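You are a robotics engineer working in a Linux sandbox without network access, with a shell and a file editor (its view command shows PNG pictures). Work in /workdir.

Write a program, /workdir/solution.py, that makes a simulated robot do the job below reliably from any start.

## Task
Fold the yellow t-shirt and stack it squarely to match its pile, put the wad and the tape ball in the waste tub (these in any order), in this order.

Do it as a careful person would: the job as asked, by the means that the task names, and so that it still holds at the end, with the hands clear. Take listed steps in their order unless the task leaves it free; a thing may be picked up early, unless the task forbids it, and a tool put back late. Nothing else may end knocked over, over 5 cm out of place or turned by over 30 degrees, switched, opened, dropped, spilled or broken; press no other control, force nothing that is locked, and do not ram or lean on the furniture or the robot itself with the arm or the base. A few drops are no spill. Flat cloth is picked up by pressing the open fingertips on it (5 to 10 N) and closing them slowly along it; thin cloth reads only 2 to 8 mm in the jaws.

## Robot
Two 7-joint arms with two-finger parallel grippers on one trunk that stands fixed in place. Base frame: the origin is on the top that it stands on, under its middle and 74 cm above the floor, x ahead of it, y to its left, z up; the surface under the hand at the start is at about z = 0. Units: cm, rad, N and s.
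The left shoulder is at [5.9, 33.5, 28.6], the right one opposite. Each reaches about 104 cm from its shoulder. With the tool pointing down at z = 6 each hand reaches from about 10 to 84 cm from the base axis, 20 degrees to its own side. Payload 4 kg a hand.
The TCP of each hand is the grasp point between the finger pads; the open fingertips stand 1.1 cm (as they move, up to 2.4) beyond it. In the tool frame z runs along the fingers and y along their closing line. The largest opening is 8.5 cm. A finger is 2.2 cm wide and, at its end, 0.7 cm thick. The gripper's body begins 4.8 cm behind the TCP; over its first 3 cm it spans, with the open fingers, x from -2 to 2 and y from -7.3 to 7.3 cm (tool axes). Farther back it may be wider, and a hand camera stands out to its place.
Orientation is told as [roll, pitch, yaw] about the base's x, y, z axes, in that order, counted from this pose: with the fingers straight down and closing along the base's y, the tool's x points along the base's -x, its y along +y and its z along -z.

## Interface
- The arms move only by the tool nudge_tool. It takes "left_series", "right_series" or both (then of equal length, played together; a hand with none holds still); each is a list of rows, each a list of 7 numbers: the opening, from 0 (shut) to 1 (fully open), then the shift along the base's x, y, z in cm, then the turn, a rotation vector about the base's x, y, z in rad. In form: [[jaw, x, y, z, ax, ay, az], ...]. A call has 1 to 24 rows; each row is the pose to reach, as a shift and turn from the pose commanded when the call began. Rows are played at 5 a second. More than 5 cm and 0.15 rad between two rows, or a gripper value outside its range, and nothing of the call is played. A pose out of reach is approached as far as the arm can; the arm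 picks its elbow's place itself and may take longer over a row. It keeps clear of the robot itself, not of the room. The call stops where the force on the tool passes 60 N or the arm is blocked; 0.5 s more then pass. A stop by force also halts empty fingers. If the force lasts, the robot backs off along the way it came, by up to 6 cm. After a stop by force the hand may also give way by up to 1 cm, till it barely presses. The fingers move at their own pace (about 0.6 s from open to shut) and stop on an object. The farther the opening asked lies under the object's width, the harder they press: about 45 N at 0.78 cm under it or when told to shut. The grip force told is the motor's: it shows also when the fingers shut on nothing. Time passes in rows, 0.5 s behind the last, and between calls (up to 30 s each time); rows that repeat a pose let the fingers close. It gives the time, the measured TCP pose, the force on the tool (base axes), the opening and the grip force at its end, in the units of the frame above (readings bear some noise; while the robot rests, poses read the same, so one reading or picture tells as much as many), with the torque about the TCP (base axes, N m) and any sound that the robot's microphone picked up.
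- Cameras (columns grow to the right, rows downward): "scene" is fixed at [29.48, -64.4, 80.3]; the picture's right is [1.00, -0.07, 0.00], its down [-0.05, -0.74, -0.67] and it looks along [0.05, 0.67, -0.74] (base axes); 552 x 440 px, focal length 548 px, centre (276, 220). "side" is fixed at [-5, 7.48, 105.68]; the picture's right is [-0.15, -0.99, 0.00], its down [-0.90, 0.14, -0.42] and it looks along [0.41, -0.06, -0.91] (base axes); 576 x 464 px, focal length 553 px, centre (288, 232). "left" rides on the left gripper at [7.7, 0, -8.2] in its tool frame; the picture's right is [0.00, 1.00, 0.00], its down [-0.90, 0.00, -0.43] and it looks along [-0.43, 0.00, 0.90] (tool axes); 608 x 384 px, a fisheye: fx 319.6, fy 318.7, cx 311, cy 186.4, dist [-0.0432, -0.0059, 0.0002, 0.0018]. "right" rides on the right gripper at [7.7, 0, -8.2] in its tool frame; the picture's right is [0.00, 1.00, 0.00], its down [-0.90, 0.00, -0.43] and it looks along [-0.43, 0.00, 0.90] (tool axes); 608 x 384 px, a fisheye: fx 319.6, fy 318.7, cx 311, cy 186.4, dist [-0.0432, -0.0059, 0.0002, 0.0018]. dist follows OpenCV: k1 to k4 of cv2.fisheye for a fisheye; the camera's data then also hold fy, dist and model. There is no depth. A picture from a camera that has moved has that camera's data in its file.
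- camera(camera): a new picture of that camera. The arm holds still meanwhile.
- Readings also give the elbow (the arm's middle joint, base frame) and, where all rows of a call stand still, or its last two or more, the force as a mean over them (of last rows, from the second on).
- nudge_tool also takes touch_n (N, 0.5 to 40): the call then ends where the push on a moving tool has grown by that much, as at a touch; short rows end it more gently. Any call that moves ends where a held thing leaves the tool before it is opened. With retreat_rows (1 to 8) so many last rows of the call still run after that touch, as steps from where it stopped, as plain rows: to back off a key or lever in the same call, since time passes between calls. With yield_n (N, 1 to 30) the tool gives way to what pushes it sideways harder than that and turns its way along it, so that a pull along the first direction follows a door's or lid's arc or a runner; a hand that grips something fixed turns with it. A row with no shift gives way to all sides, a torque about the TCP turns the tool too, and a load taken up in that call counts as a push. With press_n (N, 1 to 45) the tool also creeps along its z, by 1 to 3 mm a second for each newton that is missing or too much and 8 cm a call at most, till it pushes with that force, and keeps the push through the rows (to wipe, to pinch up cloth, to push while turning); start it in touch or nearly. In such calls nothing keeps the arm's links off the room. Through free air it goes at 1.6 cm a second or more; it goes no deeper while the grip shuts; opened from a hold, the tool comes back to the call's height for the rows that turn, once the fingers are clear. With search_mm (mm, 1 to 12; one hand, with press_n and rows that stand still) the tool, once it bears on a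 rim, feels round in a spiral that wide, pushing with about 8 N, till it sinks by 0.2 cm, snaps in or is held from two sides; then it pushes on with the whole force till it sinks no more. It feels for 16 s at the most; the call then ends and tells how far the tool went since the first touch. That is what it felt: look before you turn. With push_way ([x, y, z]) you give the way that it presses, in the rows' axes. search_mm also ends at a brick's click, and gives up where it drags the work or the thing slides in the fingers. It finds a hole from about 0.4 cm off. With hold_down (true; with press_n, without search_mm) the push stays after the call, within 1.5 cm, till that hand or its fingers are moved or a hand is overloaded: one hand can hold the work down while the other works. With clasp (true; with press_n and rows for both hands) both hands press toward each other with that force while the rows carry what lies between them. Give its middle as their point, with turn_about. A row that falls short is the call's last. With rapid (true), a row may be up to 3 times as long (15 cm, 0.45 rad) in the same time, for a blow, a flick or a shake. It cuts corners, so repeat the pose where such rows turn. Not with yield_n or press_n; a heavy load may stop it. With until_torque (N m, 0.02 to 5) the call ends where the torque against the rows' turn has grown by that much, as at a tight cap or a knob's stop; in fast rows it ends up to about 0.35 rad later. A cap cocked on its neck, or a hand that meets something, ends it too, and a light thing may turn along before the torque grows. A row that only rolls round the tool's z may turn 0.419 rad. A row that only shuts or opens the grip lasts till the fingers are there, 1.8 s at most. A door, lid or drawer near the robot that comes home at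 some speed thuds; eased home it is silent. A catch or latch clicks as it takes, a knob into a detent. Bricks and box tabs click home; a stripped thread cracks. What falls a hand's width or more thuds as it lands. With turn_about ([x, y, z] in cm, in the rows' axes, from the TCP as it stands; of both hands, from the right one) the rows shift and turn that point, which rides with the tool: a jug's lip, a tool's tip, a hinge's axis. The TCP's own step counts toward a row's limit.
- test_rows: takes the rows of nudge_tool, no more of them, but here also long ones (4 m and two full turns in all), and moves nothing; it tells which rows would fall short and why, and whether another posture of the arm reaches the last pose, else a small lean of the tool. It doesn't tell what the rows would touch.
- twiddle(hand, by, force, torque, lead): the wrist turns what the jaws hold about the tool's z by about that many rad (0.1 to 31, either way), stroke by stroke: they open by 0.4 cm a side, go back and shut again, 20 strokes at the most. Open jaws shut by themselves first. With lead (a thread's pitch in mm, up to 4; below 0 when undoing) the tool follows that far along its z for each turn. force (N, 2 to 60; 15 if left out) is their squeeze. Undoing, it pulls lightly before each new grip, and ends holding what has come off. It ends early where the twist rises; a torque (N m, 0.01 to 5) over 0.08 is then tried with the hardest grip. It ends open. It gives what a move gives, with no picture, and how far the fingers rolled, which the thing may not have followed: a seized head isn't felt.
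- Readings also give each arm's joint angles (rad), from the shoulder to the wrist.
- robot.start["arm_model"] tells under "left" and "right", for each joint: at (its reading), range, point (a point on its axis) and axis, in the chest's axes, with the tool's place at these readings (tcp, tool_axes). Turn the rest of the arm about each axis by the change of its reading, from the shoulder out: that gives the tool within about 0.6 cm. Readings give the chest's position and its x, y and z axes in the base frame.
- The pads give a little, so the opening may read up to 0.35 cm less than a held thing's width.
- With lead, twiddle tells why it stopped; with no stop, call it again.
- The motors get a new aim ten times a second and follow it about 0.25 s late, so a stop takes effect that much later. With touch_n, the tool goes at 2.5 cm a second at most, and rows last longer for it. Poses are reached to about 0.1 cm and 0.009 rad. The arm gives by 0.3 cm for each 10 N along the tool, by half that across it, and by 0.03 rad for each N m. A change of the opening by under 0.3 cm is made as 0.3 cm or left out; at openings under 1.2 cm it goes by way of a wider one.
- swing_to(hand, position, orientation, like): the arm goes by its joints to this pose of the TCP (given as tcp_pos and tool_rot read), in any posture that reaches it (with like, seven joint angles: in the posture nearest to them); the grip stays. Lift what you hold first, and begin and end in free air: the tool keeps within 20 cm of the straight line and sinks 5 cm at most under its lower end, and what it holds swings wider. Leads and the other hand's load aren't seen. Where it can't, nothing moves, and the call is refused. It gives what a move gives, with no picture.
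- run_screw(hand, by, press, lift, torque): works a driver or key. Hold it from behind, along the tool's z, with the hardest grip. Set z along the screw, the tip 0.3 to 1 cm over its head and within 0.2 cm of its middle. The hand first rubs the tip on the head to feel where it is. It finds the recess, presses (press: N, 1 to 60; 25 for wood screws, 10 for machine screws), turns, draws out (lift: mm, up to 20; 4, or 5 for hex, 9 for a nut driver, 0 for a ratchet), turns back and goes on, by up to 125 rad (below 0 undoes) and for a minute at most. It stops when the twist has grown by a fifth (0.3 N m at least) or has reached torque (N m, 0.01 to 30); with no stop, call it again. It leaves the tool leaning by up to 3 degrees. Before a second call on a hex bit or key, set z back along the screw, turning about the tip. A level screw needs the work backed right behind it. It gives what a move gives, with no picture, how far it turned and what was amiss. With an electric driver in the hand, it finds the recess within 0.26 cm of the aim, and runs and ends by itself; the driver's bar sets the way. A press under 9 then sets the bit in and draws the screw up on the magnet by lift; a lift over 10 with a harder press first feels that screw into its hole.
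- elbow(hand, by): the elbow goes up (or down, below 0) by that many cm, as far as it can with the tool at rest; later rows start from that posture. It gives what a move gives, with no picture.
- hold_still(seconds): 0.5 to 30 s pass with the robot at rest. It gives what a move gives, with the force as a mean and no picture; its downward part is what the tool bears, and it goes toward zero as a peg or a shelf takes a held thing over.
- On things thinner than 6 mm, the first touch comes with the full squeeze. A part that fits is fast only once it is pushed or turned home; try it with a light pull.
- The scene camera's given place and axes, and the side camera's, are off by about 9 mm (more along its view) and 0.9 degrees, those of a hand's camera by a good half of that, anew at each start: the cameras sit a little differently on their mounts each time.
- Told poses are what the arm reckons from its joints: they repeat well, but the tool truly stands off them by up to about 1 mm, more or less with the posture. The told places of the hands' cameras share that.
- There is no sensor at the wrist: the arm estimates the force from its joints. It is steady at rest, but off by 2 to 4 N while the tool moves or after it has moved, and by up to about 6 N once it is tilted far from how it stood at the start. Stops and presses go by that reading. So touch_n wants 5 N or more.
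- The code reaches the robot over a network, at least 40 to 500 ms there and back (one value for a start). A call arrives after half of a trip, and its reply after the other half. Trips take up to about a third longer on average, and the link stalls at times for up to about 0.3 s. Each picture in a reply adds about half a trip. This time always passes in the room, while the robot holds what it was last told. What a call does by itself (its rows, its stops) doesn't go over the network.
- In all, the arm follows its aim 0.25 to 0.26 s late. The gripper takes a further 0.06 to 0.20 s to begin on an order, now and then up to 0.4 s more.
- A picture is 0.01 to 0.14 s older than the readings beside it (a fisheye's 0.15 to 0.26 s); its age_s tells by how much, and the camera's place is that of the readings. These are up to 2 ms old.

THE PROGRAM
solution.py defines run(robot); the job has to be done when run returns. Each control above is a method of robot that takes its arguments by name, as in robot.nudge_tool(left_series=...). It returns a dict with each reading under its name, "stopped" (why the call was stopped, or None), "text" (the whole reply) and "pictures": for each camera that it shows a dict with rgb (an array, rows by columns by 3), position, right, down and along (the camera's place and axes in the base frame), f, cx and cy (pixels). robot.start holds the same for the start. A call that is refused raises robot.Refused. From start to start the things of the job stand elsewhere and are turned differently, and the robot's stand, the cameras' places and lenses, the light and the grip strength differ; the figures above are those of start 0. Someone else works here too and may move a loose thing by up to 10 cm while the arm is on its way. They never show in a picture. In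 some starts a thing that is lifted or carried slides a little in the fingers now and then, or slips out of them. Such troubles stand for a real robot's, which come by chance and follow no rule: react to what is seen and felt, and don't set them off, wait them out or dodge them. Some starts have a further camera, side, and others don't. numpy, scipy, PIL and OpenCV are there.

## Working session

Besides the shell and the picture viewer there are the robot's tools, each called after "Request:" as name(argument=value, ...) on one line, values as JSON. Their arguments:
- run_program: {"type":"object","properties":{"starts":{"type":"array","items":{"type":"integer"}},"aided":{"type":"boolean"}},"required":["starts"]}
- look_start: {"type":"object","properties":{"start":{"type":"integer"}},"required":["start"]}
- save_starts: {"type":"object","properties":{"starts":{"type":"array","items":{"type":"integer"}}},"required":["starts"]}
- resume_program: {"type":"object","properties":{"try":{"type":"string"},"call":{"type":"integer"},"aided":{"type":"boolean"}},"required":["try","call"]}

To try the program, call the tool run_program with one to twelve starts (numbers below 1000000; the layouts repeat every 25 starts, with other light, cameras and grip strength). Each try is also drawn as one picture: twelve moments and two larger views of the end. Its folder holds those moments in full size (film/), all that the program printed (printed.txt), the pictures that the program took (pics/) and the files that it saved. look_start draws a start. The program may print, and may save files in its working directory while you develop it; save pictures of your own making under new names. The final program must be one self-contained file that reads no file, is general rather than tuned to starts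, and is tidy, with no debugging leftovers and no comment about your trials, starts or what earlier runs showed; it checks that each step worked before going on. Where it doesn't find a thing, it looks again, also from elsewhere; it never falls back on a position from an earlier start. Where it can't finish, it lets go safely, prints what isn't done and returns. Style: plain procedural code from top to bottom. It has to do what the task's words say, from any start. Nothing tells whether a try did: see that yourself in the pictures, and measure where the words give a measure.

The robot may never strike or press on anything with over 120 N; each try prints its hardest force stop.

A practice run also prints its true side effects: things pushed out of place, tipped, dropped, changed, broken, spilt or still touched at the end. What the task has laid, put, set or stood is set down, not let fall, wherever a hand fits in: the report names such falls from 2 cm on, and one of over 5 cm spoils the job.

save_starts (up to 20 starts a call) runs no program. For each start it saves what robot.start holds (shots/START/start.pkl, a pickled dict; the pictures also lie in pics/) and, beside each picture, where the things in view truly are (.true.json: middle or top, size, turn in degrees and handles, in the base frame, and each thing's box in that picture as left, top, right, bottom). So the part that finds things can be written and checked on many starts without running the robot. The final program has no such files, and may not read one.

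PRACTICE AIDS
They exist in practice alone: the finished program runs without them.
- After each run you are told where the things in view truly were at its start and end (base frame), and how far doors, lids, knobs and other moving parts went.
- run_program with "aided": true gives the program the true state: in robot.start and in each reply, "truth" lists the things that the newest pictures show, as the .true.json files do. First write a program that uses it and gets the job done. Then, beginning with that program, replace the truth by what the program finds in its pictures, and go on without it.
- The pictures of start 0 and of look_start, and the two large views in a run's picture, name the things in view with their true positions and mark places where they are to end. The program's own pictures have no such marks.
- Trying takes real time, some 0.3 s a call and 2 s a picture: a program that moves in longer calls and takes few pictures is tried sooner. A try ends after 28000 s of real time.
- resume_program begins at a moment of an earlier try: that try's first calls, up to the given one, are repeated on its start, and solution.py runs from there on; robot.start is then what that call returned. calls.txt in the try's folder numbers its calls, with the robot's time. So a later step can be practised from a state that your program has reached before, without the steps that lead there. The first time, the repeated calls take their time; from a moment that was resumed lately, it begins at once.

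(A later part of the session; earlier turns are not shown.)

View /workdir/v/a.png

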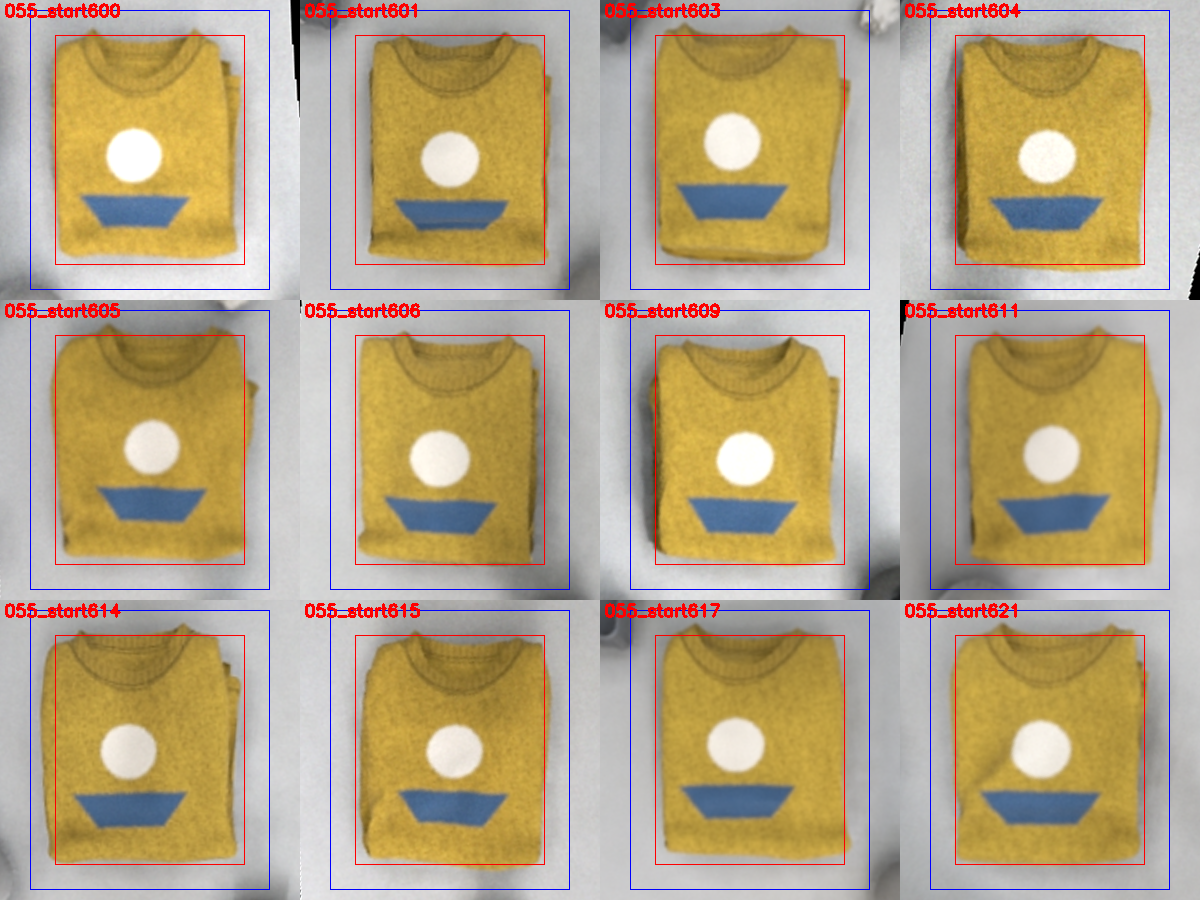

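```bash
cd /workdir && wc solution.py && sed -n 1,420p solution.py
```

```text
 1377  7984 63535 solution.py
"""Fold the yellow t-shirt, stack it on its pile, then put the wad and the tape ball in the tub.

The shirt is lifted by its cuffs, laid out, lifted again by its hem and laid face down. Its
sides are folded in and its hem is folded up. The packet is then turned over onto the pile.
Everything is found in the pictures of the hand cameras. Lengths are in cm.

A hand's pose is [x, y, z, yaw, lean_x, lean_y, jaw]: the place of its fingertips, its turn about
the vertical, the angle by which the fingers point away from straight down, and their opening.
A frame is [x, y, heading]; a point of the shirt is (from the collar down, to the left).
"""
import itertools

import cv2
import numpy as np
from scipy import ndimage
from scipy.optimize import least_squares
from scipy.spatial.distance import cdist
from scipy.spatial.transform import Rotation

HANDS = ("left", "right")
OTHER = {"left": "right", "right": "left"}
SIDE = {"left": 1, "right": -1}
QUARTER = np.pi / 2
UP = np.array([0.0, 0.0, 1.0])
FINGERS_DOWN = np.diag([-1.0, 1.0, -1.0])
UPPER_ARM, FOREARM, HAND, FINGERTIP = 42.1, 31.4, 33.4, 2.4
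CAMERA = np.array([7.7, 0.0, -10.6])

# Balls [x, y, z, radius] that enclose the hand (tool axes, from the fingertips) and the mast.
HAND_BALLS = np.array([[0, 0, -2, 1.5], [0, 4.5, -8, 2.4], [0, -4.5, -8, 2.4], [7.7, 0, -12, 3],
                       [-4.5, 0, -15, 2.5], [0, 0, -14, 4.5], [0, 0, -20, 4.8], [0, 0, -27, 4.8]])
MAST_BALLS = np.vstack([[0, 0, 5, 5], np.linspace([0.5, 0, 10, 3], [-16, 0, 74, 3], 12)])

# Pictures are flattened onto this grid of the bench top.
PER_CM = 6
CORNER = np.array([-20.0, -70.0])
GRID = CORNER + np.dstack(np.meshgrid(np.arange(110 * PER_CM), np.arange(160 * PER_CM))) / PER_CM

# The things of the job.
SHIRT_LENGTH, SHIRT_WIDTH, CUFF_SPAN = 43.5, 31.5, 46.0
SLEEVE_LEVEL, PATCH_LEVEL = 10.0, 17.4
HANGING_SKEW = 0.025
TUB_SIZE, TUB_HEIGHT = np.array([14.4, 11.4]), 6.0
PILE_HEIGHT, PARCEL_HEIGHT = 4.2, 9.0
LITTER = ("wad", "tape ball")
LITTER_RADIUS = 2.2
TOLERANCE = 2.5

state = {}


# ---------------------------------------------------------------------------- geometry

def unit(angle):
    return np.array([np.cos(angle), np.sin(angle)])


def heading(vector):
    return np.arctan2(vector[1], vector[0])


def wrap(angle):
    return (angle + np.pi) % (2 * np.pi) - np.pi


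def norm(vectors):
    return np.linalg.norm(vectors, axis=-1)


def rotation(vector):
    return cv2.Rodrigues(np.array(vector, float))[0]


def rotation_vector(matrix):
    return Rotation.from_matrix(matrix).as_rotvec()


def frame_axes(frame):
    return np.array([unit(frame[2]), unit(frame[2] + QUARTER)])


def on_bench(frame, points):
    return frame[:2] + np.asarray(points, float) @ frame_axes(frame)


def in_frame(frame, points):
    return (np.asarray(points) - frame[:2]) @ frame_axes(frame).T


def moved(frame, along):
    return np.r_[on_bench(frame, [along, 0]), frame[2]]


def between(left, right):
    return np.r_[(left + right) / 2, wrap(heading(left - right) - QUARTER)]


def frames_between(one, two):
    """Five frames from one to the other; the turn leads through straight ahead, never backward."""
    return np.linspace([*one[:2], wrap(one[2])], [*two[:2], wrap(two[2])], 5)


def at_height(points, z):
    return np.concatenate([points, np.full((*np.shape(points)[:-1], 1), float(z))], -1)


def rectangle(points, about):
    """Frame and size of the smallest rectangle round the points, headed nearest to `about`."""
    centre, size, angle = cv2.minAreaRect(np.float32(points))
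    quarters = round(wrap(about - np.radians(angle)) / QUARTER)
    turn = about + wrap(np.radians(angle) + quarters * QUARTER - about)
    return np.array([*centre, turn]), np.array(size[::-1] if quarters % 2 else size)


def box(frame, size):
    return on_bench(frame, np.array([[1, 1], [-1, 1], [-1, -1], [1, -1]]) * size / 2)


def cheapest(choices):
    return min(choices, key=lambda choice: choice[0])


def require(condition, trouble):
    if not condition:
        raise RuntimeError(trouble)


# ---------------------------------------------------------------------------- arm model

def pose(xy=np.nan, z=np.nan, yaw=np.nan, lean=np.nan, jaw=np.nan):
    """A pose to go to; what is left out stays as it is."""
    return np.array([*np.broadcast_to(xy, 2), z, yaw, *np.broadcast_to(lean, 2), jaw], float)


def tool_axes(q):
    """Columns: toward the hand's camera, along the closing line, along the fingers."""
    return rotation([q[5], -q[4], 0]) @ rotation(q[3] * UP) @ FINGERS_DOWN


def shoulder(hand):
    return state["shoulder"][hand]


def easy_yaw(hand, xy, yaw=None):
    """The middle of the wrist's range at a place, or the turn equal to yaw that is nearest to it."""
    middle = heading(xy - shoulder(hand)[:2]) + SIDE[hand] * np.pi
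    return middle if yaw is None else middle + wrap(yaw - middle)


def elbow_and_wrist(hand, q, axes):
    """Where they are in a pose, with the elbow up."""
    wrist = q[:3] - HAND * axes[:, 2]
    span = norm(wrist - shoulder(hand))
    out = (wrist - shoulder(hand)) / span
    above = (UP - out[2] * out) / max(norm(out[:2]), 1e-6)
    cosine = min((span ** 2 + UPPER_ARM ** 2 - FOREARM ** 2) / (2 * span * UPPER_ARM), 1)
    return shoulder(hand) + UPPER_ARM * (cosine * out + np.sqrt(1 - cosine ** 2) * above), wrist


def upright_joints(hand, q):
    """The joint angles that give a pose with the elbow up."""
    axes = tool_axes(q)
    elbow, wrist = elbow_and_wrist(hand, q, axes)
    azimuth = heading(wrist - shoulder(hand))
    upper, fore = (np.arctan2(link[:2] @ unit(azimuth), link[2])
                   for link in (elbow - shoulder(hand), wrist - elbow))
    forearm = Rotation.from_euler("ZY", [azimuth, fore]).as_matrix()
    twist, bend, roll = Rotation.from_matrix(forearm.T @ axes).as_euler("ZYZ")
    side, rough = SIDE[hand], SIDE[hand] * (easy_yaw(hand, wrist[:2]) - q[3])
    return np.array([-side * azimuth, upper, 0, wrap(fore - upper), side * twist, bend,
                     np.clip(rough + wrap(np.pi + side * roll - rough), -3, 3)])


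def chain(hand, joints):
    """Points and directions of the joints' axes, the TCP and the tool's axes at given angles."""
    model = state["robot"].start["arm_model"][hand]
    turn, shift, points, directions = np.eye(3), state["chest"], [], []
    for point, axis, change in zip(model["point"], model["axis"], joints - np.array(model["at"])):
        points.append(shift + turn @ point)
        directions.append(turn @ axis)
        turn = turn @ rotation(change * np.array(axis))
        shift = points[-1] - turn @ point
    return (np.array(points), np.array(directions), shift + turn @ model["tcp"],
            turn @ np.transpose(model["tool_axes"]))


def follow(hand, joints, q):
    """The joint angles that the arm comes to by its least motion to a nearby pose."""
    axes, free = tool_axes(q), True
    low, high = np.transpose(state["robot"].start["arm_model"][hand]["range"])
    for share in (0.5, 1, 1, 1):
        points, directions, tcp, now = chain(hand, joints)
        jacobian = np.hstack([np.cross(directions, tcp - points) / 100, directions]).T * free
        error = np.r_[(q[:3] - FINGERTIP * axes[:, 2] - tcp) / 100, rotation_vector(axes @ now.T)]
        joints = np.clip(joints + share * np.linalg.pinv(jacobian, 0.005) @ error, low, high)
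        free = (joints > low) & (joints < high)
    return joints


def arm_balls(hand, q, elbow=None):
    """Balls round the hand (8), the forearm (5), the upper arm (5) and the arm's post (4)."""
    axes = tool_axes(q)
    upright, wrist = elbow_and_wrist(hand, q, axes)
    joints = np.array([wrist, upright if elbow is None else elbow, shoulder(hand),
                       shoulder(hand) * [1, 1, 0]])
    stations = np.r_[0:2:0.2, 2, 2.3, 2.6, 2.9]
    links = np.maximum(1 - abs(stations[:, None] - np.arange(4)), 0) @ joints
    return np.vstack([np.c_[q[:3] + HAND_BALLS[:, :3] @ axes.T, HAND_BALLS[:, 3]],
                      np.c_[links, np.interp(stations, [1.2, 1.8, 2, 2.6], [5.2, 7.7, 7.7, 5.2])]])


def overlap(balls, others):
    """How deep each ball comes into the nearest of the others."""
    return (balls[:, 3:] + others[:, 3] - cdist(balls[:, :3], others[:, :3])).max(1)


def beyond(balls, limits="walls"):
    """How far each ball reaches past the limits, which are lines [normal x, normal y, distance]."""
    return (balls[:, :2] @ state[limits][:, :2].T - state[limits][:, 2]).max(1) + balls[:, 3]


def strain(poses, hands, margin=0):
    """By how much the poses pass the joints' ranges or come too near the robot and the room."""
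    balls = {hand: arm_balls(hand, poses[hand]) for hand in HANDS}
    excess = []
    for hand in hands:
        q, own = poses[hand], balls[hand]
        wrist, elbow = own[8, :3], own[13, :3]
        span = norm(wrist - shoulder(hand))
        forearm = (wrist - elbow) @ tool_axes(q)
        bend = np.arctan2(norm(forearm[:2]), forearm[2])
        rough = q[3] - easy_yaw(hand, wrist[:2])
        roll = rough + wrap(heading(forearm) - rough)
        sunk = own[1:8, 3] + 1.5 - own[1:8, 2]
        excess += [[26 - span, span - 71, 30 * (bend - 1.93), 20 * (0.3 - bend),
                    15 * (abs(roll) - 2.98), 16 - norm((wrist - shoulder(hand))[:2])],
                   overlap(own[:17], np.vstack([balls[OTHER[hand]], MAST_BALLS])) + state["clearance"] + margin,
                   overlap(own[:8], own[15:]) + 2, beyond(own) + 1.5, beyond(own[13:14]) + 4.5,
                   sunk, 4 * np.minimum(beyond(own[1:8], "parcels") + 1.5, sunk + PARCEL_HEIGHT)]
    return np.maximum(np.concatenate(excess), 0)


def ease(wanted, start=None, others=None, margin=0):
    """Lean and turn the hands as little as makes their poses reachable; also gives the cost."""
    hands = list(wanted)

    def changed(x):
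        return {h: wanted[h] + np.r_[0, 0, 0, d, 0] for h, d in zip(hands, x.reshape(-1, 3))}

    def residuals(x):
        poses = changed(x)
        # Near the bench it matters most that the two fingertips keep their heights.
        tilts = [np.interp(wanted[h][2], [0.7, 1, 14], [12, 4, 2])
                 * (tool_axes(poses[h])[2, 1] - tool_axes(wanted[h])[2, 1]) for h in hands]
        return np.r_[x * np.tile([3.5, 2.5, 2.5], len(hands)), tilts,
                     strain({**(others or state["pose"]), **poses}, hands, margin)]

    def solved(guess):
        x = np.ravel(guess)
        fit = least_squares(lambda change: residuals(x + change), 0 * x, x_scale=0.2, ftol=1e-3, max_nfev=25)
        return changed(x + fit.x), fit.cost

    fits = [solved([np.zeros(3) if start is None else start[hand] for hand in hands])]
    if start is None and fits[0][1] > 1.5:
        fits += [solved([sign * guess] * len(hands)) for guess in np.diag([1, 0.5, 0.5]) for sign in (1, -1)]
    return min(fits, key=lambda fit: fit[1])


def effort(ways, every=1, margin=0):
    """How awkward it is for the hands to take the poses of their ways, one after the other."""
    total, eased_by = 0, None
    for poses in list(zip(*ways.values()))[::every]:
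        wanted = dict(zip(ways, poses))
        eased, cost = ease(wanted, eased_by, margin=margin)
        total, eased_by = total + cost, {hand: (eased[hand] - wanted[hand])[3:6] for hand in ways}
    return total


def joined(stations, period=np.pi):
    """Each hand's way through the stations, turned by as many periods as suits its wrist."""
    ways = {hand: np.array([poses[hand] for poses in stations]) for hand in stations[0]}
    for hand, way in ways.items():
        way[:, 3] = np.unwrap(way[:, 3])
        lacking = [easy_yaw(hand, q[:2]) - q[3] for q in way]
        way[:, 3] += period * round((max(lacking) + min(lacking)) / 2 / period)
    return ways


def abreast(frame, along, spacing, z, lean=0.0):
    """Shut hands on either side of the frame's axis; a spacing below 0 swaps their sides."""
    poses = {}
    for hand in HANDS:
        inward = frame[2] - np.sign(SIDE[hand] * spacing) * QUARTER
        place = on_bench(frame, [along, SIDE[hand] * spacing / 2])
        poses[hand] = pose(place, z, inward, lean * unit(inward), 0)
    return poses


# ---------------------------------------------------------------------------- moving

def read(hand, name):
    return np.array(state["reading"][f"{hand}_{name}"], float)


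def pose_of(tcp, axes, near):
    """The pose with this TCP and these axes that has the whole turns and the jaw of a nearby one."""
    fingers = axes[:, 2]
    lean = unit(heading(fingers)) * np.arccos(min(-fingers[2], 1))
    yaw = heading(-(rotation([-lean[1], lean[0], 0]) @ axes)[:, 0])
    return np.r_[tcp + FINGERTIP * fingers, near[3] + wrap(yaw - near[3]), lean, near[6]]


def measured_pose(hand, near):
    axes = Rotation.from_euler("xyz", read(hand, "tool_rot")).as_matrix() @ FINGERS_DOWN
    return pose_of(read(hand, "tcp_pos"), axes, near)


def swing(hand, q):
    """Turn the arm's joints evenly to a pose with the elbow up; tells whether it got there."""
    if norm((q - state["pose"][hand])[:6]) < 0.2 and abs(read(hand, "joint angles")[2]) < 0.3:
        return True
    robot, axes = state["robot"], tool_axes(q)
    try:
        state["reading"] = robot.swing_to(
            hand=hand, position=(q[:3] - FINGERTIP * axes[:, 2]).tolist(),
            orientation=Rotation.from_matrix(axes @ FINGERS_DOWN).as_euler("xyz").tolist(),
            like=upright_joints(hand, q).tolist())
    except robot.Refused:
        return False
    state["pose"][hand] = measured_pose(hand, np.r_[q[:6], state["pose"][hand][6]])
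    return not state["reading"]["stopped"]


def safe_rows(hand, poses):
    """How many of the poses can be played before the elbow drifts too far, or toward a wall."""
    joints = read(hand, "joint angles")
    drift = max(abs(joints[2]) + 0.3, 0.9)
    for count, q in enumerate(poses):
        joints = follow(hand, joints, q)
        elbows = [chain(hand, joints)[0][3], elbow_and_wrist(hand, q, tool_axes(q))[0]]
        depth, least = beyond(at_height(elbows, 8.5))
        if depth > max(least + 1.5, 0) or (abs(joints[2]) > drift and q[2] > 8 and count):
            return count
    return len(poses)


def row(start, q):
    before, after = tool_axes(start), tool_axes(q)
    shift = q[:3] - start[:3] - FINGERTIP * (after - before)[:, 2]
    return np.r_[np.clip(q[6] / 8.5, 0, 1), shift, rotation_vector(after @ before.T)]


def play(steps, **options):
    """Send the poses in as few calls as may be; tells whether the last one was reached."""
    hands, start = list(steps[0]), dict(state["pose"])
    while steps:
        batch = steps[:1] + list(itertools.takewhile(
            lambda step: all(norm((step[h] - start[h])[3:6]) < 2.5 for h in hands), steps[1:24]))
        for hand in hands:
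            poses = [step[hand] for step in batch]
            aloft = state["pose"][hand][2] > 9
            if safe_rows(hand, poses) < (len(poses) if aloft else 1):
                state["reading"] = state["robot"].elbow(hand=hand, by=30)
                if aloft:
                    swing(hand, state["pose"][hand])
            batch = batch[:max(safe_rows(hand, poses), 1)]
        series = {f"{h}_series": [row(start[h], step[h]).tolist() for step in batch] for h in hands}
        state["reading"] = state["robot"].nudge_tool(**series, **options)
        start, steps = batch[-1], steps[len(batch):]
        reached = {hand: measured_pose(hand, start[hand]) for hand in hands}
        state["pose"].update(reached)
        if state["reading"]["stopped"] or any(norm((reached[h] - start[h])[:3]) > 1.5 for h in hands):
            state["wanted"].update(reached)
            return False
    return True


def move(ways, step=4.5, turn=0.13, **options):
    """Take the hands together through their lists of poses, by at most `step` cm a row."""
    hands = list(ways)
    wanted = {hand: state["wanted"][hand] for hand in hands}
    steps = [{hand: state["pose"][hand] for hand in hands}]
    eased_by = {h: np.clip(steps[0][h] - wanted[h], -1.4, 1.4)[3:6] for h in hands}
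    for goals in zip(*ways.values()):
        goal = {h: np.where(np.isnan(q), wanted[h], q) for h, q in zip(hands, goals)}
        change = {h: goal[h] - wanted[h] for h in hands}
        knots = max(max(norm(d[:3]) / step, norm(d[3:6]) / turn) for d in change.values()) / 1.9
        for share in np.linspace(0, 1, int(knots) + 2)[1:]:
            knot = {h: wanted[h] + share * change[h] for h in hands}
            eased, last = ease(knot, eased_by)[0], steps[-1]
            eased_by = {h: (eased[h] - knot[h])[3:6] for h in hands}
            jumps = [row(last[h], eased[h]) for h in hands]
            rows = max(max(norm(jump[1:4]) / step, norm(jump[4:]) / turn) for jump in jumps)
            steps += [{h: last[h] + part * (eased[h] - last[h]) for h in hands}
                      for part in np.linspace(0, 1, int(rows) + 2)[1:]]
        wanted = goal
    state["wanted"].update(wanted)
    return play(steps[1:], **options)


def resting_pose(hand, outward, roll=0):
    xy = shoulder(hand)[:2] + 38 * unit(SIDE[hand] * outward)
    return pose(xy, 18, easy_yaw(hand, xy) - SIDE[hand] * roll, 0, state["pose"][hand][6])


def out_of_the_way(hand, place):
    """A resting pose in which the arm leaves a place free and the hand has room to turn."""
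    choices = []
    for outward in np.radians(np.arange(-40, 71, 10)):
        q = resting_pose(hand, outward)
        balls = arm_balls(hand, q)[:15]
        needed = np.linspace(place, shoulder(OTHER[hand])[:2], 6)
        distance = min(norm(balls[:, :2] - place).min(), cdist(balls[:, :2], needed).min() + 12, 38)
        choices.append((5 * max(beyond(balls[:1])[0] + 11, 0) - distance + 2 * abs(outward), q))
    return cheapest(choices)[1]


def route_cost(route):
    """How long and how tight a route of swings, each a hand and its pose, is."""
    poses, cost = dict(state["pose"]), 0
```

```bash
cd /workdir && sed -n 420,900p solution.py
```

```text
    poses, cost = dict(state["pose"]), 0
    for hand, q in route:
        path = np.linspace(upright_joints(hand, poses[hand]), upright_joints(hand, q), 14)
        cost += 0.2 + 0.3 * np.ptp(path, 0).max()
        for joints in path[1:-1] if np.ptp(path, 0).max() > 0.05 else []:
            poses[hand] = pose_of(*chain(hand, joints)[2:], poses[hand])
            cost += (strain(poses, [hand])[6:] ** 2).sum() + max(11 - poses[hand][2], 0) ** 2
        poses[hand] = q
    return cost


def routes_to(goals):
    """Routes to the goals, the best first; the later ones lean the hands farther off the robot."""
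    for margin in (0, 3.5, 7.5):
        ends, routes = {**state["pose"], **ease(goals, margin=margin)[0]}, []
        for first, second in itertools.permutations(HANDS):
            apart = pose(12 * unit(heading(ends[second] - ends[first])), 4, 0, 0, 0)
            waits = [state["pose"][second], out_of_the_way(second, ends[first][:2]),
                     ease({second: ends[second] + apart}, others=ends)[0][second]]
            detours = [ends[first]] + [resting_pose(first, -0.4, upright_joints(first, poses[first])[6])
                                       for poses in (state["pose"], ends)]
            routes += [[(second, wait), (first, detour), (first, ends[first]), (second, ends[second])]
                       for wait, detour in itertools.product(waits, detours)]
        yield from sorted(routes, key=route_cost)[:4]


def travel(goals):
    """Bring the hands to their poses, above the things on the bench and clear of each other."""
    low = [hand for hand in HANDS if state["pose"][hand][2] < 13]
    if low:
        move({hand: [pose(z=14)] for hand in low})
    require(any(all(swing(*leg) for leg in route) for route in routes_to(goals)),
            "a hand cannot get to its place")
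    if any(state["pose"][hand][6] != q[6] for hand, q in goals.items()):
        play([{hand: np.r_[state["pose"][hand][:6], q[6]] for hand, q in goals.items()}])
    state["wanted"].update(goals)


# ---------------------------------------------------------------------------- seeing

def past_fingers(right, down, jaw):
    """Whether pixels, counted from a hand picture's centre, see past the gripper."""
    between = (abs(right) < 84 - 0.1 * down) & (jaw > 8)
    fingers = (down > 42 - 1.5 * (8.5 - jaw)) & (abs(right) < 115 + 0.9 * down) & ~between
    return (np.hypot(right, down) < 295) & (abs(down) < 180) & ~fingers


def make_view(hand, picture):
    """A picture with the bench's colour taken as white, and a mask of where the robot is not."""
    rgb = np.float32(picture["rgb"])
    view = {"hand": hand, "place": np.array(picture["position"], float), "lens": picture,
            "axes": np.array([picture["right"], picture["down"], picture["along"]], float)}
    rows, columns = np.indices(rgb.shape[:2])
    right, down = columns - picture["cx"], rows - picture["cy"]
    angle = np.hypot(right, down) / picture["f"] + 1e-6
    rays = np.dstack([right, down, angle * picture["f"] / np.tan(angle + 0.05 * angle ** 3)])
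    rays = rays / norm(rays)[..., None] @ view["axes"]
    clear = angle < 0.96
    for arm in HANDS:
        for ball in arm_balls(arm, state["pose"][arm], read(arm, "elbow"))[12 * (arm == hand):]:
            toward = ball[:3] - view["place"]
            clear &= rays @ toward < np.sqrt(max(toward @ toward - (ball[3] + 1) ** 2, 0))
    pale = rgb[clear & (rgb.min(2) > 0.7 * rgb.max(2))]
    white = np.median(pale[pale.sum(1) >= np.median(pale.sum(1))], 0)
    colour = rgb / white
    gripper = ~past_fingers(right, down, state["pose"][hand][6])
    gripper &= (colour.max(2) < 0.55) & (np.ptp(colour, 2) < 0.1)
    return {**view, "colour": colour, "clear": np.uint8(clear & ~grow(gripper, 0.5))}


def take_view(hand):
    return make_view(hand, state["robot"].camera(camera=hand)["pictures"][hand])


def camera_pose(view, errors=None):
    """The camera's place and axes, with the error of its mount taken out."""
    error = (errors or state["mount"])[view["hand"]]
    return view["place"] + error[:3] @ view["axes"], rotation(error[3:]).T @ view["axes"]


def project(view, points):
    place, axes = camera_pose(view)
    lens, local = view["lens"], (points - place) @ axes.T
    off_axis = np.maximum(norm(local[..., :2]), 1e-9)
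    angle = np.arctan2(off_axis, local[..., 2])
    scale = angle * np.polyval([*lens["dist"][::-1], 1], angle ** 2) / off_axis
    pixels = local[..., :2] * scale[..., None] * [lens["f"], lens["fy"]] + [lens["cx"], lens["cy"]]
    return np.float32(pixels - 0.5)


def flatten(view, z):
    """The view on the bench's grid at height z, and where it shows that grid."""
    pixels = project(view, at_height(GRID, z))
    return (cv2.remap(view["colour"], pixels, None, cv2.INTER_LINEAR, borderMode=cv2.BORDER_REPLICATE),
            cv2.remap(view["clear"], pixels, None, cv2.INTER_NEAREST) > 0)


def calibrate(views):
    """The errors of the cameras' mounts that make the rays to common features meet."""
    sift = cv2.SIFT_create(1500, contrastThreshold=0.012, enable_precise_upscale=True)
    features = []
    for view in views:
        colour, seen = flatten(view, 4)
        grey = np.uint8(np.clip(180 * colour.mean(2), 0, 255))
        keys, marks = sift.detectAndCompute(grey, np.uint8(shrink(seen, 1.6)))
        if len(keys) > 1:
            points = at_height(CORNER + np.array([key.pt for key in keys]) / PER_CM, 4)
            place, axes = camera_pose(view)
            rays = (points - place) @ axes.T
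            features.append((view, points, rays / norm(rays)[:, None], marks))
    pairs = []
    for one, two in itertools.combinations(features, 2):
        matches = [(best.queryIdx, best.trainIdx)
                   for best, second in cv2.BFMatcher().knnMatch(one[3], two[3], k=2)
                   if best.distance < 0.7 * second.distance
                   and norm(one[1][best.queryIdx] - two[1][best.trainIdx]) < 5]
        if matches and norm(one[0]["place"] - two[0]["place"]) > 4:
            first, second = np.transpose(matches)
            pairs.append((one[0], one[2][first], two[0], two[2][second]))

    def errors(x):
        return dict(zip(HANDS, x.reshape(2, 6) * [0.3, 0.3, 0.4, 0.006, 0.006, 0.006]))

    def residuals(x, tolerance):
        misses = [x]
        for view_a, rays_a, view_b, rays_b in pairs:
            (from_a, axes_a), (from_b, axes_b) = (camera_pose(v, errors(x)) for v in (view_a, view_b))
            a, b = rays_a @ axes_a, rays_b @ axes_b
            across_a, across_b = np.cross(from_b - from_a, a), np.cross(from_b - from_a, b)
            miss = (across_a * b).sum(1) / np.hypot(norm(across_a), norm(across_b)) / tolerance
            misses.append(np.sign(miss) * np.sqrt(2 * np.log1p(miss ** 2)))
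        return np.concatenate(misses)

    x = np.zeros(12)
    for tolerance in (0.01, 0.003, 0.0015):
        x = least_squares(residuals, x, args=(tolerance,)).x
    state["mount"] = errors(x)


def disc(radius):
    return cv2.getStructuringElement(cv2.MORPH_ELLIPSE, (2 * round(radius * PER_CM) + 1,) * 2)


def grow(mask, radius):
    return cv2.dilate(np.uint8(mask), disc(radius)) > 0


def shrink(mask, radius):
    return cv2.erode(np.uint8(mask), disc(radius)) > 0


def filled(outline):
    cells = np.int32(np.round((outline - CORNER) * PER_CM))
    return cv2.fillPoly(np.zeros(GRID.shape[:2], np.uint8), [cells], 1) > 0


def sample(layer, points):
    cells = np.moveaxis((points - CORNER)[..., ::-1] * PER_CM, -1, 0)
    return ndimage.map_coordinates(np.float32(layer), cells, order=1, mode="nearest")


def area(outline):
    return cv2.contourArea(np.float32(outline))


def centre(outline):
    moments = cv2.moments(np.float32(outline))
    return np.array([moments["m10"], moments["m01"]]) / moments["m00"]


def outlines(mask, least):
    """Anticlockwise outlines of the mask's parts that are over `least` cm2, largest first."""
    found = cv2.findContours(np.uint8(mask), cv2.RETR_EXTERNAL, cv2.CHAIN_APPROX_NONE)[0]
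    found = [CORNER + cells[::-1, 0] / PER_CM for cells in found]
    return sorted((outline for outline in found if area(outline) > least), key=area, reverse=True)


def is_yellow(colour):
    red, green, blue = np.moveaxis(colour, -1, 0)
    return grow(shrink((blue < 0.6 * green) & (green > 0.68 * red) & (green < red), 0.2), 0.2)


def is_brown(colour):
    red, green, blue = np.moveaxis(colour, -1, 0)
    return (blue < 0.6 * red) & (green < 0.74 * red) & (red > 0.2)


def is_grey(colour):
    return colour.min(-1) > 0.8 * colour.max(-1)


def is_bench(colour):
    return is_grey(colour) & (colour.mean(-1) > 0.5)


def blue_patches(colour, outline):
    """Outlines of the blue part of the print, which is on the front of a shirt."""
    return outlines(filled(outline) & (colour[..., 2] > 1.25 * colour[..., 0]), 12)


def square_corners(outline, leg):
    """The outline's right-angled corners with straight legs: (flaw, place, way along each leg)."""
    closed = np.vstack([outline, outline[:1]])
    along = np.r_[0, np.cumsum(norm(np.diff(closed, axis=0)))]
    points = np.column_stack([np.interp(np.arange(0, along[-1], 0.1), along, c) for c in closed.T])
    points = ndimage.gaussian_filter1d(points, 1.5, axis=0, mode="wrap")
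    ahead, behind = (np.roll(points, shift, 0) - points for shift in (-20, 20))
    angle = (heading(behind.T) - heading(ahead.T)) % (2 * np.pi)
    sharpest = angle == ndimage.minimum_filter1d(angle, 30, mode="wrap")
    corners = []
    for i in np.flatnonzero(sharpest & (angle < 2.4)):
        legs = [points.take(i + sign * np.arange(3 + leg, 10 * leg, dtype=int), 0, mode="wrap")
                for sign in (1, -1)]
        fits = [np.linalg.svd(part - part.mean(0), full_matrices=False) for part in legs]
        ways = np.array([fit.Vh[0] * np.sign(fit.Vh[0] @ (part[-1] - part[0]))
                         for fit, part in zip(fits, legs)])
        if abs(ways[0] @ ways[1]) < 0.6:
            back = np.linalg.solve(ways.T * [1, -1], legs[0].mean(0) - legs[1].mean(0))[0]
            place = legs[0].mean(0) - back * ways[0]
            crooked = sum(fit.S[1] / fit.S[0] for fit in fits)
            blunt = norm(points - place).min() / leg
            corners.append((abs(ways[0] @ ways[1]) + 2 * crooked + blunt, place, ways))
    return corners


def blur(layer, width):
    return cv2.GaussianBlur(np.float32(layer), (0, 0), width * PER_CM)


def merged(views, heights, measure):
    """Per cell, the views' median of a measure's least value over the heights; nan where unseen."""
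    layers = []
    for view in views:
        flats = [flatten(view, z) for z in heights]
        layers.append(np.min([np.where(seen, measure(colour), np.nan) for colour, seen in flats], 0))
    return np.ma.median(np.ma.masked_invalid(layers), 0).filled(np.nan)


# ---------------------------------------------------------------------------- looking

def hidden_share(q, points):
    """The share of the points that the camera of a hand in this pose would not show."""
    x, y, z = ((at_height(points, 1) - q[:3]) @ tool_axes(q) - CAMERA).T
    down, along = -0.9 * x - 0.43 * z, -0.43 * x + 0.9 * z
    scale = 315 * np.arctan2(np.hypot(y, down), along) / np.hypot(y, down)
    return 1 - past_fingers(y * scale, down * scale, q[6]).mean()


def look_at(points, height, attempt=0, hands=HANDS, jaw=8.5):
    """A view of the points from above; every further attempt looks from somewhere else."""
    middle = (points.min(0) + points.max(0)) / 2
    over, height = middle + 4 * min(attempt, 2) * unit(2.4 * attempt), height + 4 * attempt
    choices = []
    for hand in hands:
        rest = {OTHER[hand]: out_of_the_way(OTHER[hand], middle)}
        for turn, back in itertools.product(np.linspace(-2.4, 2.4, 7), (0, 0.22)):
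            yaw = easy_yaw(hand, over) + turn
            q = pose(over + back * height * unit(yaw), height, yaw, -(0.2 + back) * unit(yaw), jaw)
            q[:3] -= tool_axes(q) @ CAMERA
            eased, cost = ease({hand: q}, others=rest)
            slant = norm((q[:3] + tool_axes(eased[hand]) @ CAMERA)[:2] - over) / height
            cost += 20 * hidden_share(eased[hand], points) + 8 * slant ** 2 + 0.2 * abs(turn)
            cost += 0.1 * max(25 - cdist(arm_balls(OTHER[hand], rest[OTHER[hand]])[:15, :2], points).min(), 0)
            choices.append((cost, hand, {**eased, **rest}))
    _, hand, goals = cheapest(choices)
    travel(goals)
    return take_view(hand)


def ring(middle, radius):
    return middle + radius * unit(np.linspace(0, 2 * np.pi, 16, endpoint=False)).T


def fit_tub(views, about):
    """The frame of the dark grey box of the tub's size that is headed about so, or None."""
    dark = merged(views, (0, TUB_HEIGHT), lambda colour: 1 - colour.max(2))
    warm = merged(views, (3,), lambda colour: blur(1 - (colour[..., 2] + 0.05) / (colour.max(2) + 0.05), 0.3))
    likely = (blur((dark > 0.3) & (warm < 0.1), 4) > 0.45) & (norm(GRID) > 20)
    places = GRID[::2, ::2][likely[::2, ::2], None]
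    dark = blur(np.nan_to_num(dark, nan=0.5), 0.15)
    inside, outside = (np.concatenate(np.linspace(corners, np.roll(corners, 1, 0), 14)[1:-1])
                       for corners in (box(np.zeros(3), TUB_SIZE + more) for more in (-0.9, 0.9)))
    fits = [(-0.09, None)]
    for turned in (about + np.linspace(-0.6, 0.6, 31))[:, None] * UP if len(places) else []:
        steps = sample(dark, on_bench(turned, inside) + places) - sample(dark, on_bench(turned, outside) + places)
        # The side that is in the wall's shadow counts little.
        contrast = np.sort(np.minimum(steps, 0.3).reshape(len(places), -1, 4).mean(1)) @ [0.1, 0.3, 0.3, 0.3]
        fits.append((-contrast.max(), turned + np.r_[places[contrast.argmax(), 0], 0]))
    return cheapest(fits)[1]


def fit_litter(name, views, allowed):
    """The place of the white creased wad or of the brown ball within the allowed cells, or None."""
    score, hoop = 0, disc(7) - np.pad(disc(6), PER_CM)
    for view in views:
        colour, seen = flatten(view, 1.8)
        if name == "wad":
            grey = blur(colour.mean(2), 0.15)
            plain = ~grow(shrink(~is_bench(colour), 0.5) | ~seen, 1.7)
            sign = blur(np.minimum(abs(grey - blur(grey, 0.5)) / 0.03, 1) * plain, 1.2)
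        else:
            sign = blur(is_brown(colour), 1.2)
        # A lump stands out against all that is round it; an edge does not.
        spot = sign - cv2.dilate(sign, hoop)
        score = score + spot * ((spot > 0.15) & shrink(seen, 2) & allowed)
    if score.max() < 0.25:
        return None
    peak = GRID[np.unravel_index(score.argmax(), score.shape)]
    return GRID[(norm(GRID - peak) < 4) & (score > 0.4 * score.max())].mean(0)


def inside_walls(margin):
    return (GRID @ state["walls"][:, :2].T < state["walls"][:, 2] - margin).all(2)


def fit_parcels(views):
    """Heading and distance of the row of parcels: the line along which colour sets in most sharply."""
    cells, rises = GRID[merged(views, (0,), is_grey) < 0.5], []
    for angle in np.radians(np.arange(-70, 70, 0.5)):
        counts, distances = np.histogram(cells @ unit(angle), 280, (30, 100))
        rise = ndimage.gaussian_filter1d(np.float32(counts), 3, order=1)
        rises.append((rise.max(), angle, distances[rise.argmax()]))
    return max(rises)[1:]


def map_room(views, ahead, depth):
    """Set the arms' limits, and how far each cell is from the nearest thing beside the shirt."""
    forward, left, tub, heap = unit(ahead), unit(ahead + QUARTER), state["tub"], state["shirt"]
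    state["parcels"] = np.array([[*forward, depth]])
    state["walls"] = np.array([[*left, tub[:2] @ left + TUB_SIZE[1] / 2 + 3], [*forward, depth + 11],
                               [*-left, max(49, 36 - centre(heap) @ left)]])
    bare = shrink(grow((merged(views, (0,), is_bench) >= 0.5) | grow(filled(heap), 3), 0.6), 0.6)
    feet = norm(GRID[:, :, None] - [shoulder("left")[:2], shoulder("right")[:2], [0, 0]]).min(2)
    bare = (bare | (feet < 9)) & (feet > 5.5) & inside_walls([0, 11, 0])
    parts = ndimage.label(shrink(grow(bare, 2.8), 4) & inside_walls([2, 12, 2]) & (feet > 12))[0]
    state["bench"] = (parts == np.bincount(parts[parts > 0]).argmax()) & ~filled(box(tub, TUB_SIZE + 2))
    for name in LITTER:
        state[name] = fit_litter(name, views, state["bench"])
        if state[name] is not None:
            bare &= norm(GRID - state[name]) > LITTER_RADIUS
    inward, outward = (ndimage.distance_transform_edt(mask) for mask in (bare, ~bare))
    state["room"] = (inward - outward) / PER_CM


def take_stock(views):
    """Find the tub, the pile and the crumpled shirt in the views; tells whether all are there."""
    calibrate(views)
    ahead, depth = fit_parcels(views)
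    tub = fit_tub(views, ahead)
    yellow = outlines(shrink(grow(merged(views, (2,), is_yellow) >= 0.5, 0.8), 0.8), 150)[:2]
    if tub is None or len(yellow) < 2:
        return False
    heap, pile = sorted(yellow, key=lambda outline: area(outline) / rectangle(outline, 0)[1].prod())
    state.update(tub=tub, shirt=heap, pile=rectangle(pile, ahead))
    map_room(views, ahead, depth)
    return True


def survey():
    """Look over the bench with both hands, from more places if something is missing."""
    views = [make_view(hand, state["robot"].start["pictures"][hand]) for hand in HANDS]
    start = dict(state["pose"])
    middle = (start["left"][1] + start["right"][1]) / 2
    for ahead, aside, turn in ((42, 15, 1.5), (43, 19, 0), (32, 25, -0.5), (52, 15, 0.5), (27, 14, 0)):
        goals = {}
        for hand, q in start.items():
            xy = np.array([ahead, middle + SIDE[hand] * aside])
            yaw = easy_yaw(hand, xy) + turn * np.sign(q[3] - easy_yaw(hand, q[:2]))
            goals[hand] = pose(xy, 40, yaw, -0.25 * unit(yaw), 8.5)
        travel(goals)
        views += [take_view(hand) for hand in HANDS]
        if len(views) > 4 and take_stock(views):
            return
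    require(False, "the shirt, its pile or the tub is not to be seen")


def see_cloth(expected, z, without=None):
    """Colours and outline of the yellow cloth near where it is expected, seen whole from above."""
    for attempt in range(5):
        reach = norm(expected - centre(expected)).max()
        margin = centre(expected) + (1 + 3 / reach) * (expected - centre(expected))
        colour, seen = flatten(look_at(margin, np.clip(30 + reach, 42, 56), attempt), z)
        cloth = shrink(grow(is_yellow(colour), 0.4), 0.4)
        found = outlines(cloth if without is None else cloth & ~grow(filled(without), 1.5), 100)
        if found:
            expected = min(found, key=lambda outline: norm(centre(outline) - centre(margin)))
            if sample(shrink(seen, 0.5), expected).mean() > 0.995 - 0.02 * attempt:
                return colour, expected
    return require(False, "the cloth is not to be seen")


def see_shirt(z=0.3):
    colour, state["shirt"] = see_cloth(state["shirt"], z, without=box(*state["pile"]))
    return colour, state["shirt"]


def see_pile():
    """The pile's frame, headed for its collar (away from the print), and its size."""
    colour, outline = see_cloth(box(*state["pile"]), PILE_HEIGHT - 1)
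    patches = blue_patches(colour, outline)
    require(patches, "the pile's print is not to be seen")
    state["pile"] = rectangle(outline, heading(centre(outline) - centre(patches[0])))
    return state["pile"]


def see_tub(jaw=8.5):
    """The tub's frame and the view that shows it."""
    for attempt in range(4):
        view = look_at(box(state["tub"], TUB_SIZE + 6), 36, attempt, ["left"], jaw)
        tub = fit_tub([view], state["tub"][2])
        if tub is not None and norm(tub[:2] - state["tub"][:2]) < 15:
            state["tub"] = tub
            return tub, view
    return require(False, "the tub is not to be seen")


def see_litter(name):
    """Look where the thing was last seen, then all over the bench."""
    places = [] if state[name] is None else [state[name]] * 2
    places += list(on_bench(state["tub"], [[12, -12], [12, -38], [-10, -12], [0, -60]]))
    for attempt, place in enumerate(places):
        view = look_at(ring(place, 12), 38, min(attempt, 1))
        state[name] = fit_litter(name, [view], state["bench"] & (norm(GRID - place) < 25))
        if state[name] is not None:
            return state[name]
    return require(False, f"the {name} is not to be seen")


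# ---------------------------------------------------------------------------- handling cloth

def holding(hands, least=0.1):
    return all(read(hand, "width") > least for hand in hands)


def hover(ways, jaw):
    """Bring the open hands over the starts of their ways; gives the poses in which they grip there."""
    grips = ease({hand: way[0] for hand, way in ways.items()})[0]
    travel({hand: pose(q[:2], 14, q[3], q[4:6], jaw) for hand, q in grips.items()})
    return {hand: q + pose(0, abs(tool_axes(q)[2, 0]), 0, 0, 0) for hand, q in grips.items()}


def let_go(hands, away=0):
    """Open the fingers a little while they shift away, then lift them off the cloth."""
    now = state["wanted"]
    move({hand: [pose(now[hand][:2] + away, jaw=3.6), pose(), pose(z=now[hand][2] + 2)] for hand in hands}, step=0.6)
    move({hand: [pose(z=now[hand][2] + 8)] for hand in hands})


def rub(ways, changes):
    """Press the open fingertips on the cloth at the start of each way, and move them on it."""
    grips = hover(ways, 3)
    if not move({hand: [q + pose(0, z, 0, 0, 3) for z in (3, 0.6)] for hand, q in grips.items()}, touch_n=15):
        state["clearance"] = min(state["clearance"] + 1.5, 5.5)
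        return False
    play([{hand: state["pose"][hand] + change for hand in grips} for change in [0] * 4 + changes],
         press_n=9, push_way=[0, 0, -1])
    state["wanted"].update({hand: q + pose(0, 0, 0, 0, 3) + changes[-1] for hand, q in grips.items()})
    return True


def pinch(ways):
    """Pinch up flat cloth at the start of each way; tells whether every hand has some."""
    if rub(ways, [pose(0, 0, 0, 0, -1.5), pose(0, 0, 0, 0, -3)]) and holding(ways):
        return True
    let_go(ways)
    return False


def scoop(ways, out, depth, thickness):
    """One finger holds a folded edge down while the other, lower one sweeps under all of its layers."""
    sweeps = {}
    for hand, q in hover(ways, depth + 1.4).items():
        closing = tool_axes(q)[:, 1] * np.sign(tool_axes(q)[:2, 1] @ out)
        sweep = []
        for jaw in [*np.arange(depth + 1.4, 1.3, -0.5), 0, 0, 0]:
            half = max(jaw, 1) / 2
            drawn_back = 5.7 - np.sqrt(5.7 ** 2 - (half - 0.6) ** 2)
            z = max(0.05 - (half + 0.7) * closing[2], thickness + half * closing[2]) - drawn_back
            sweep.append(q + pose(half * closing[:2] - depth * out, z, 0, 0, jaw))
        sweeps[hand] = [sweep[0] + pose(0, z, 0, 0, 0) for z in (5, 1)] + sweep
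    move(sweeps)
```

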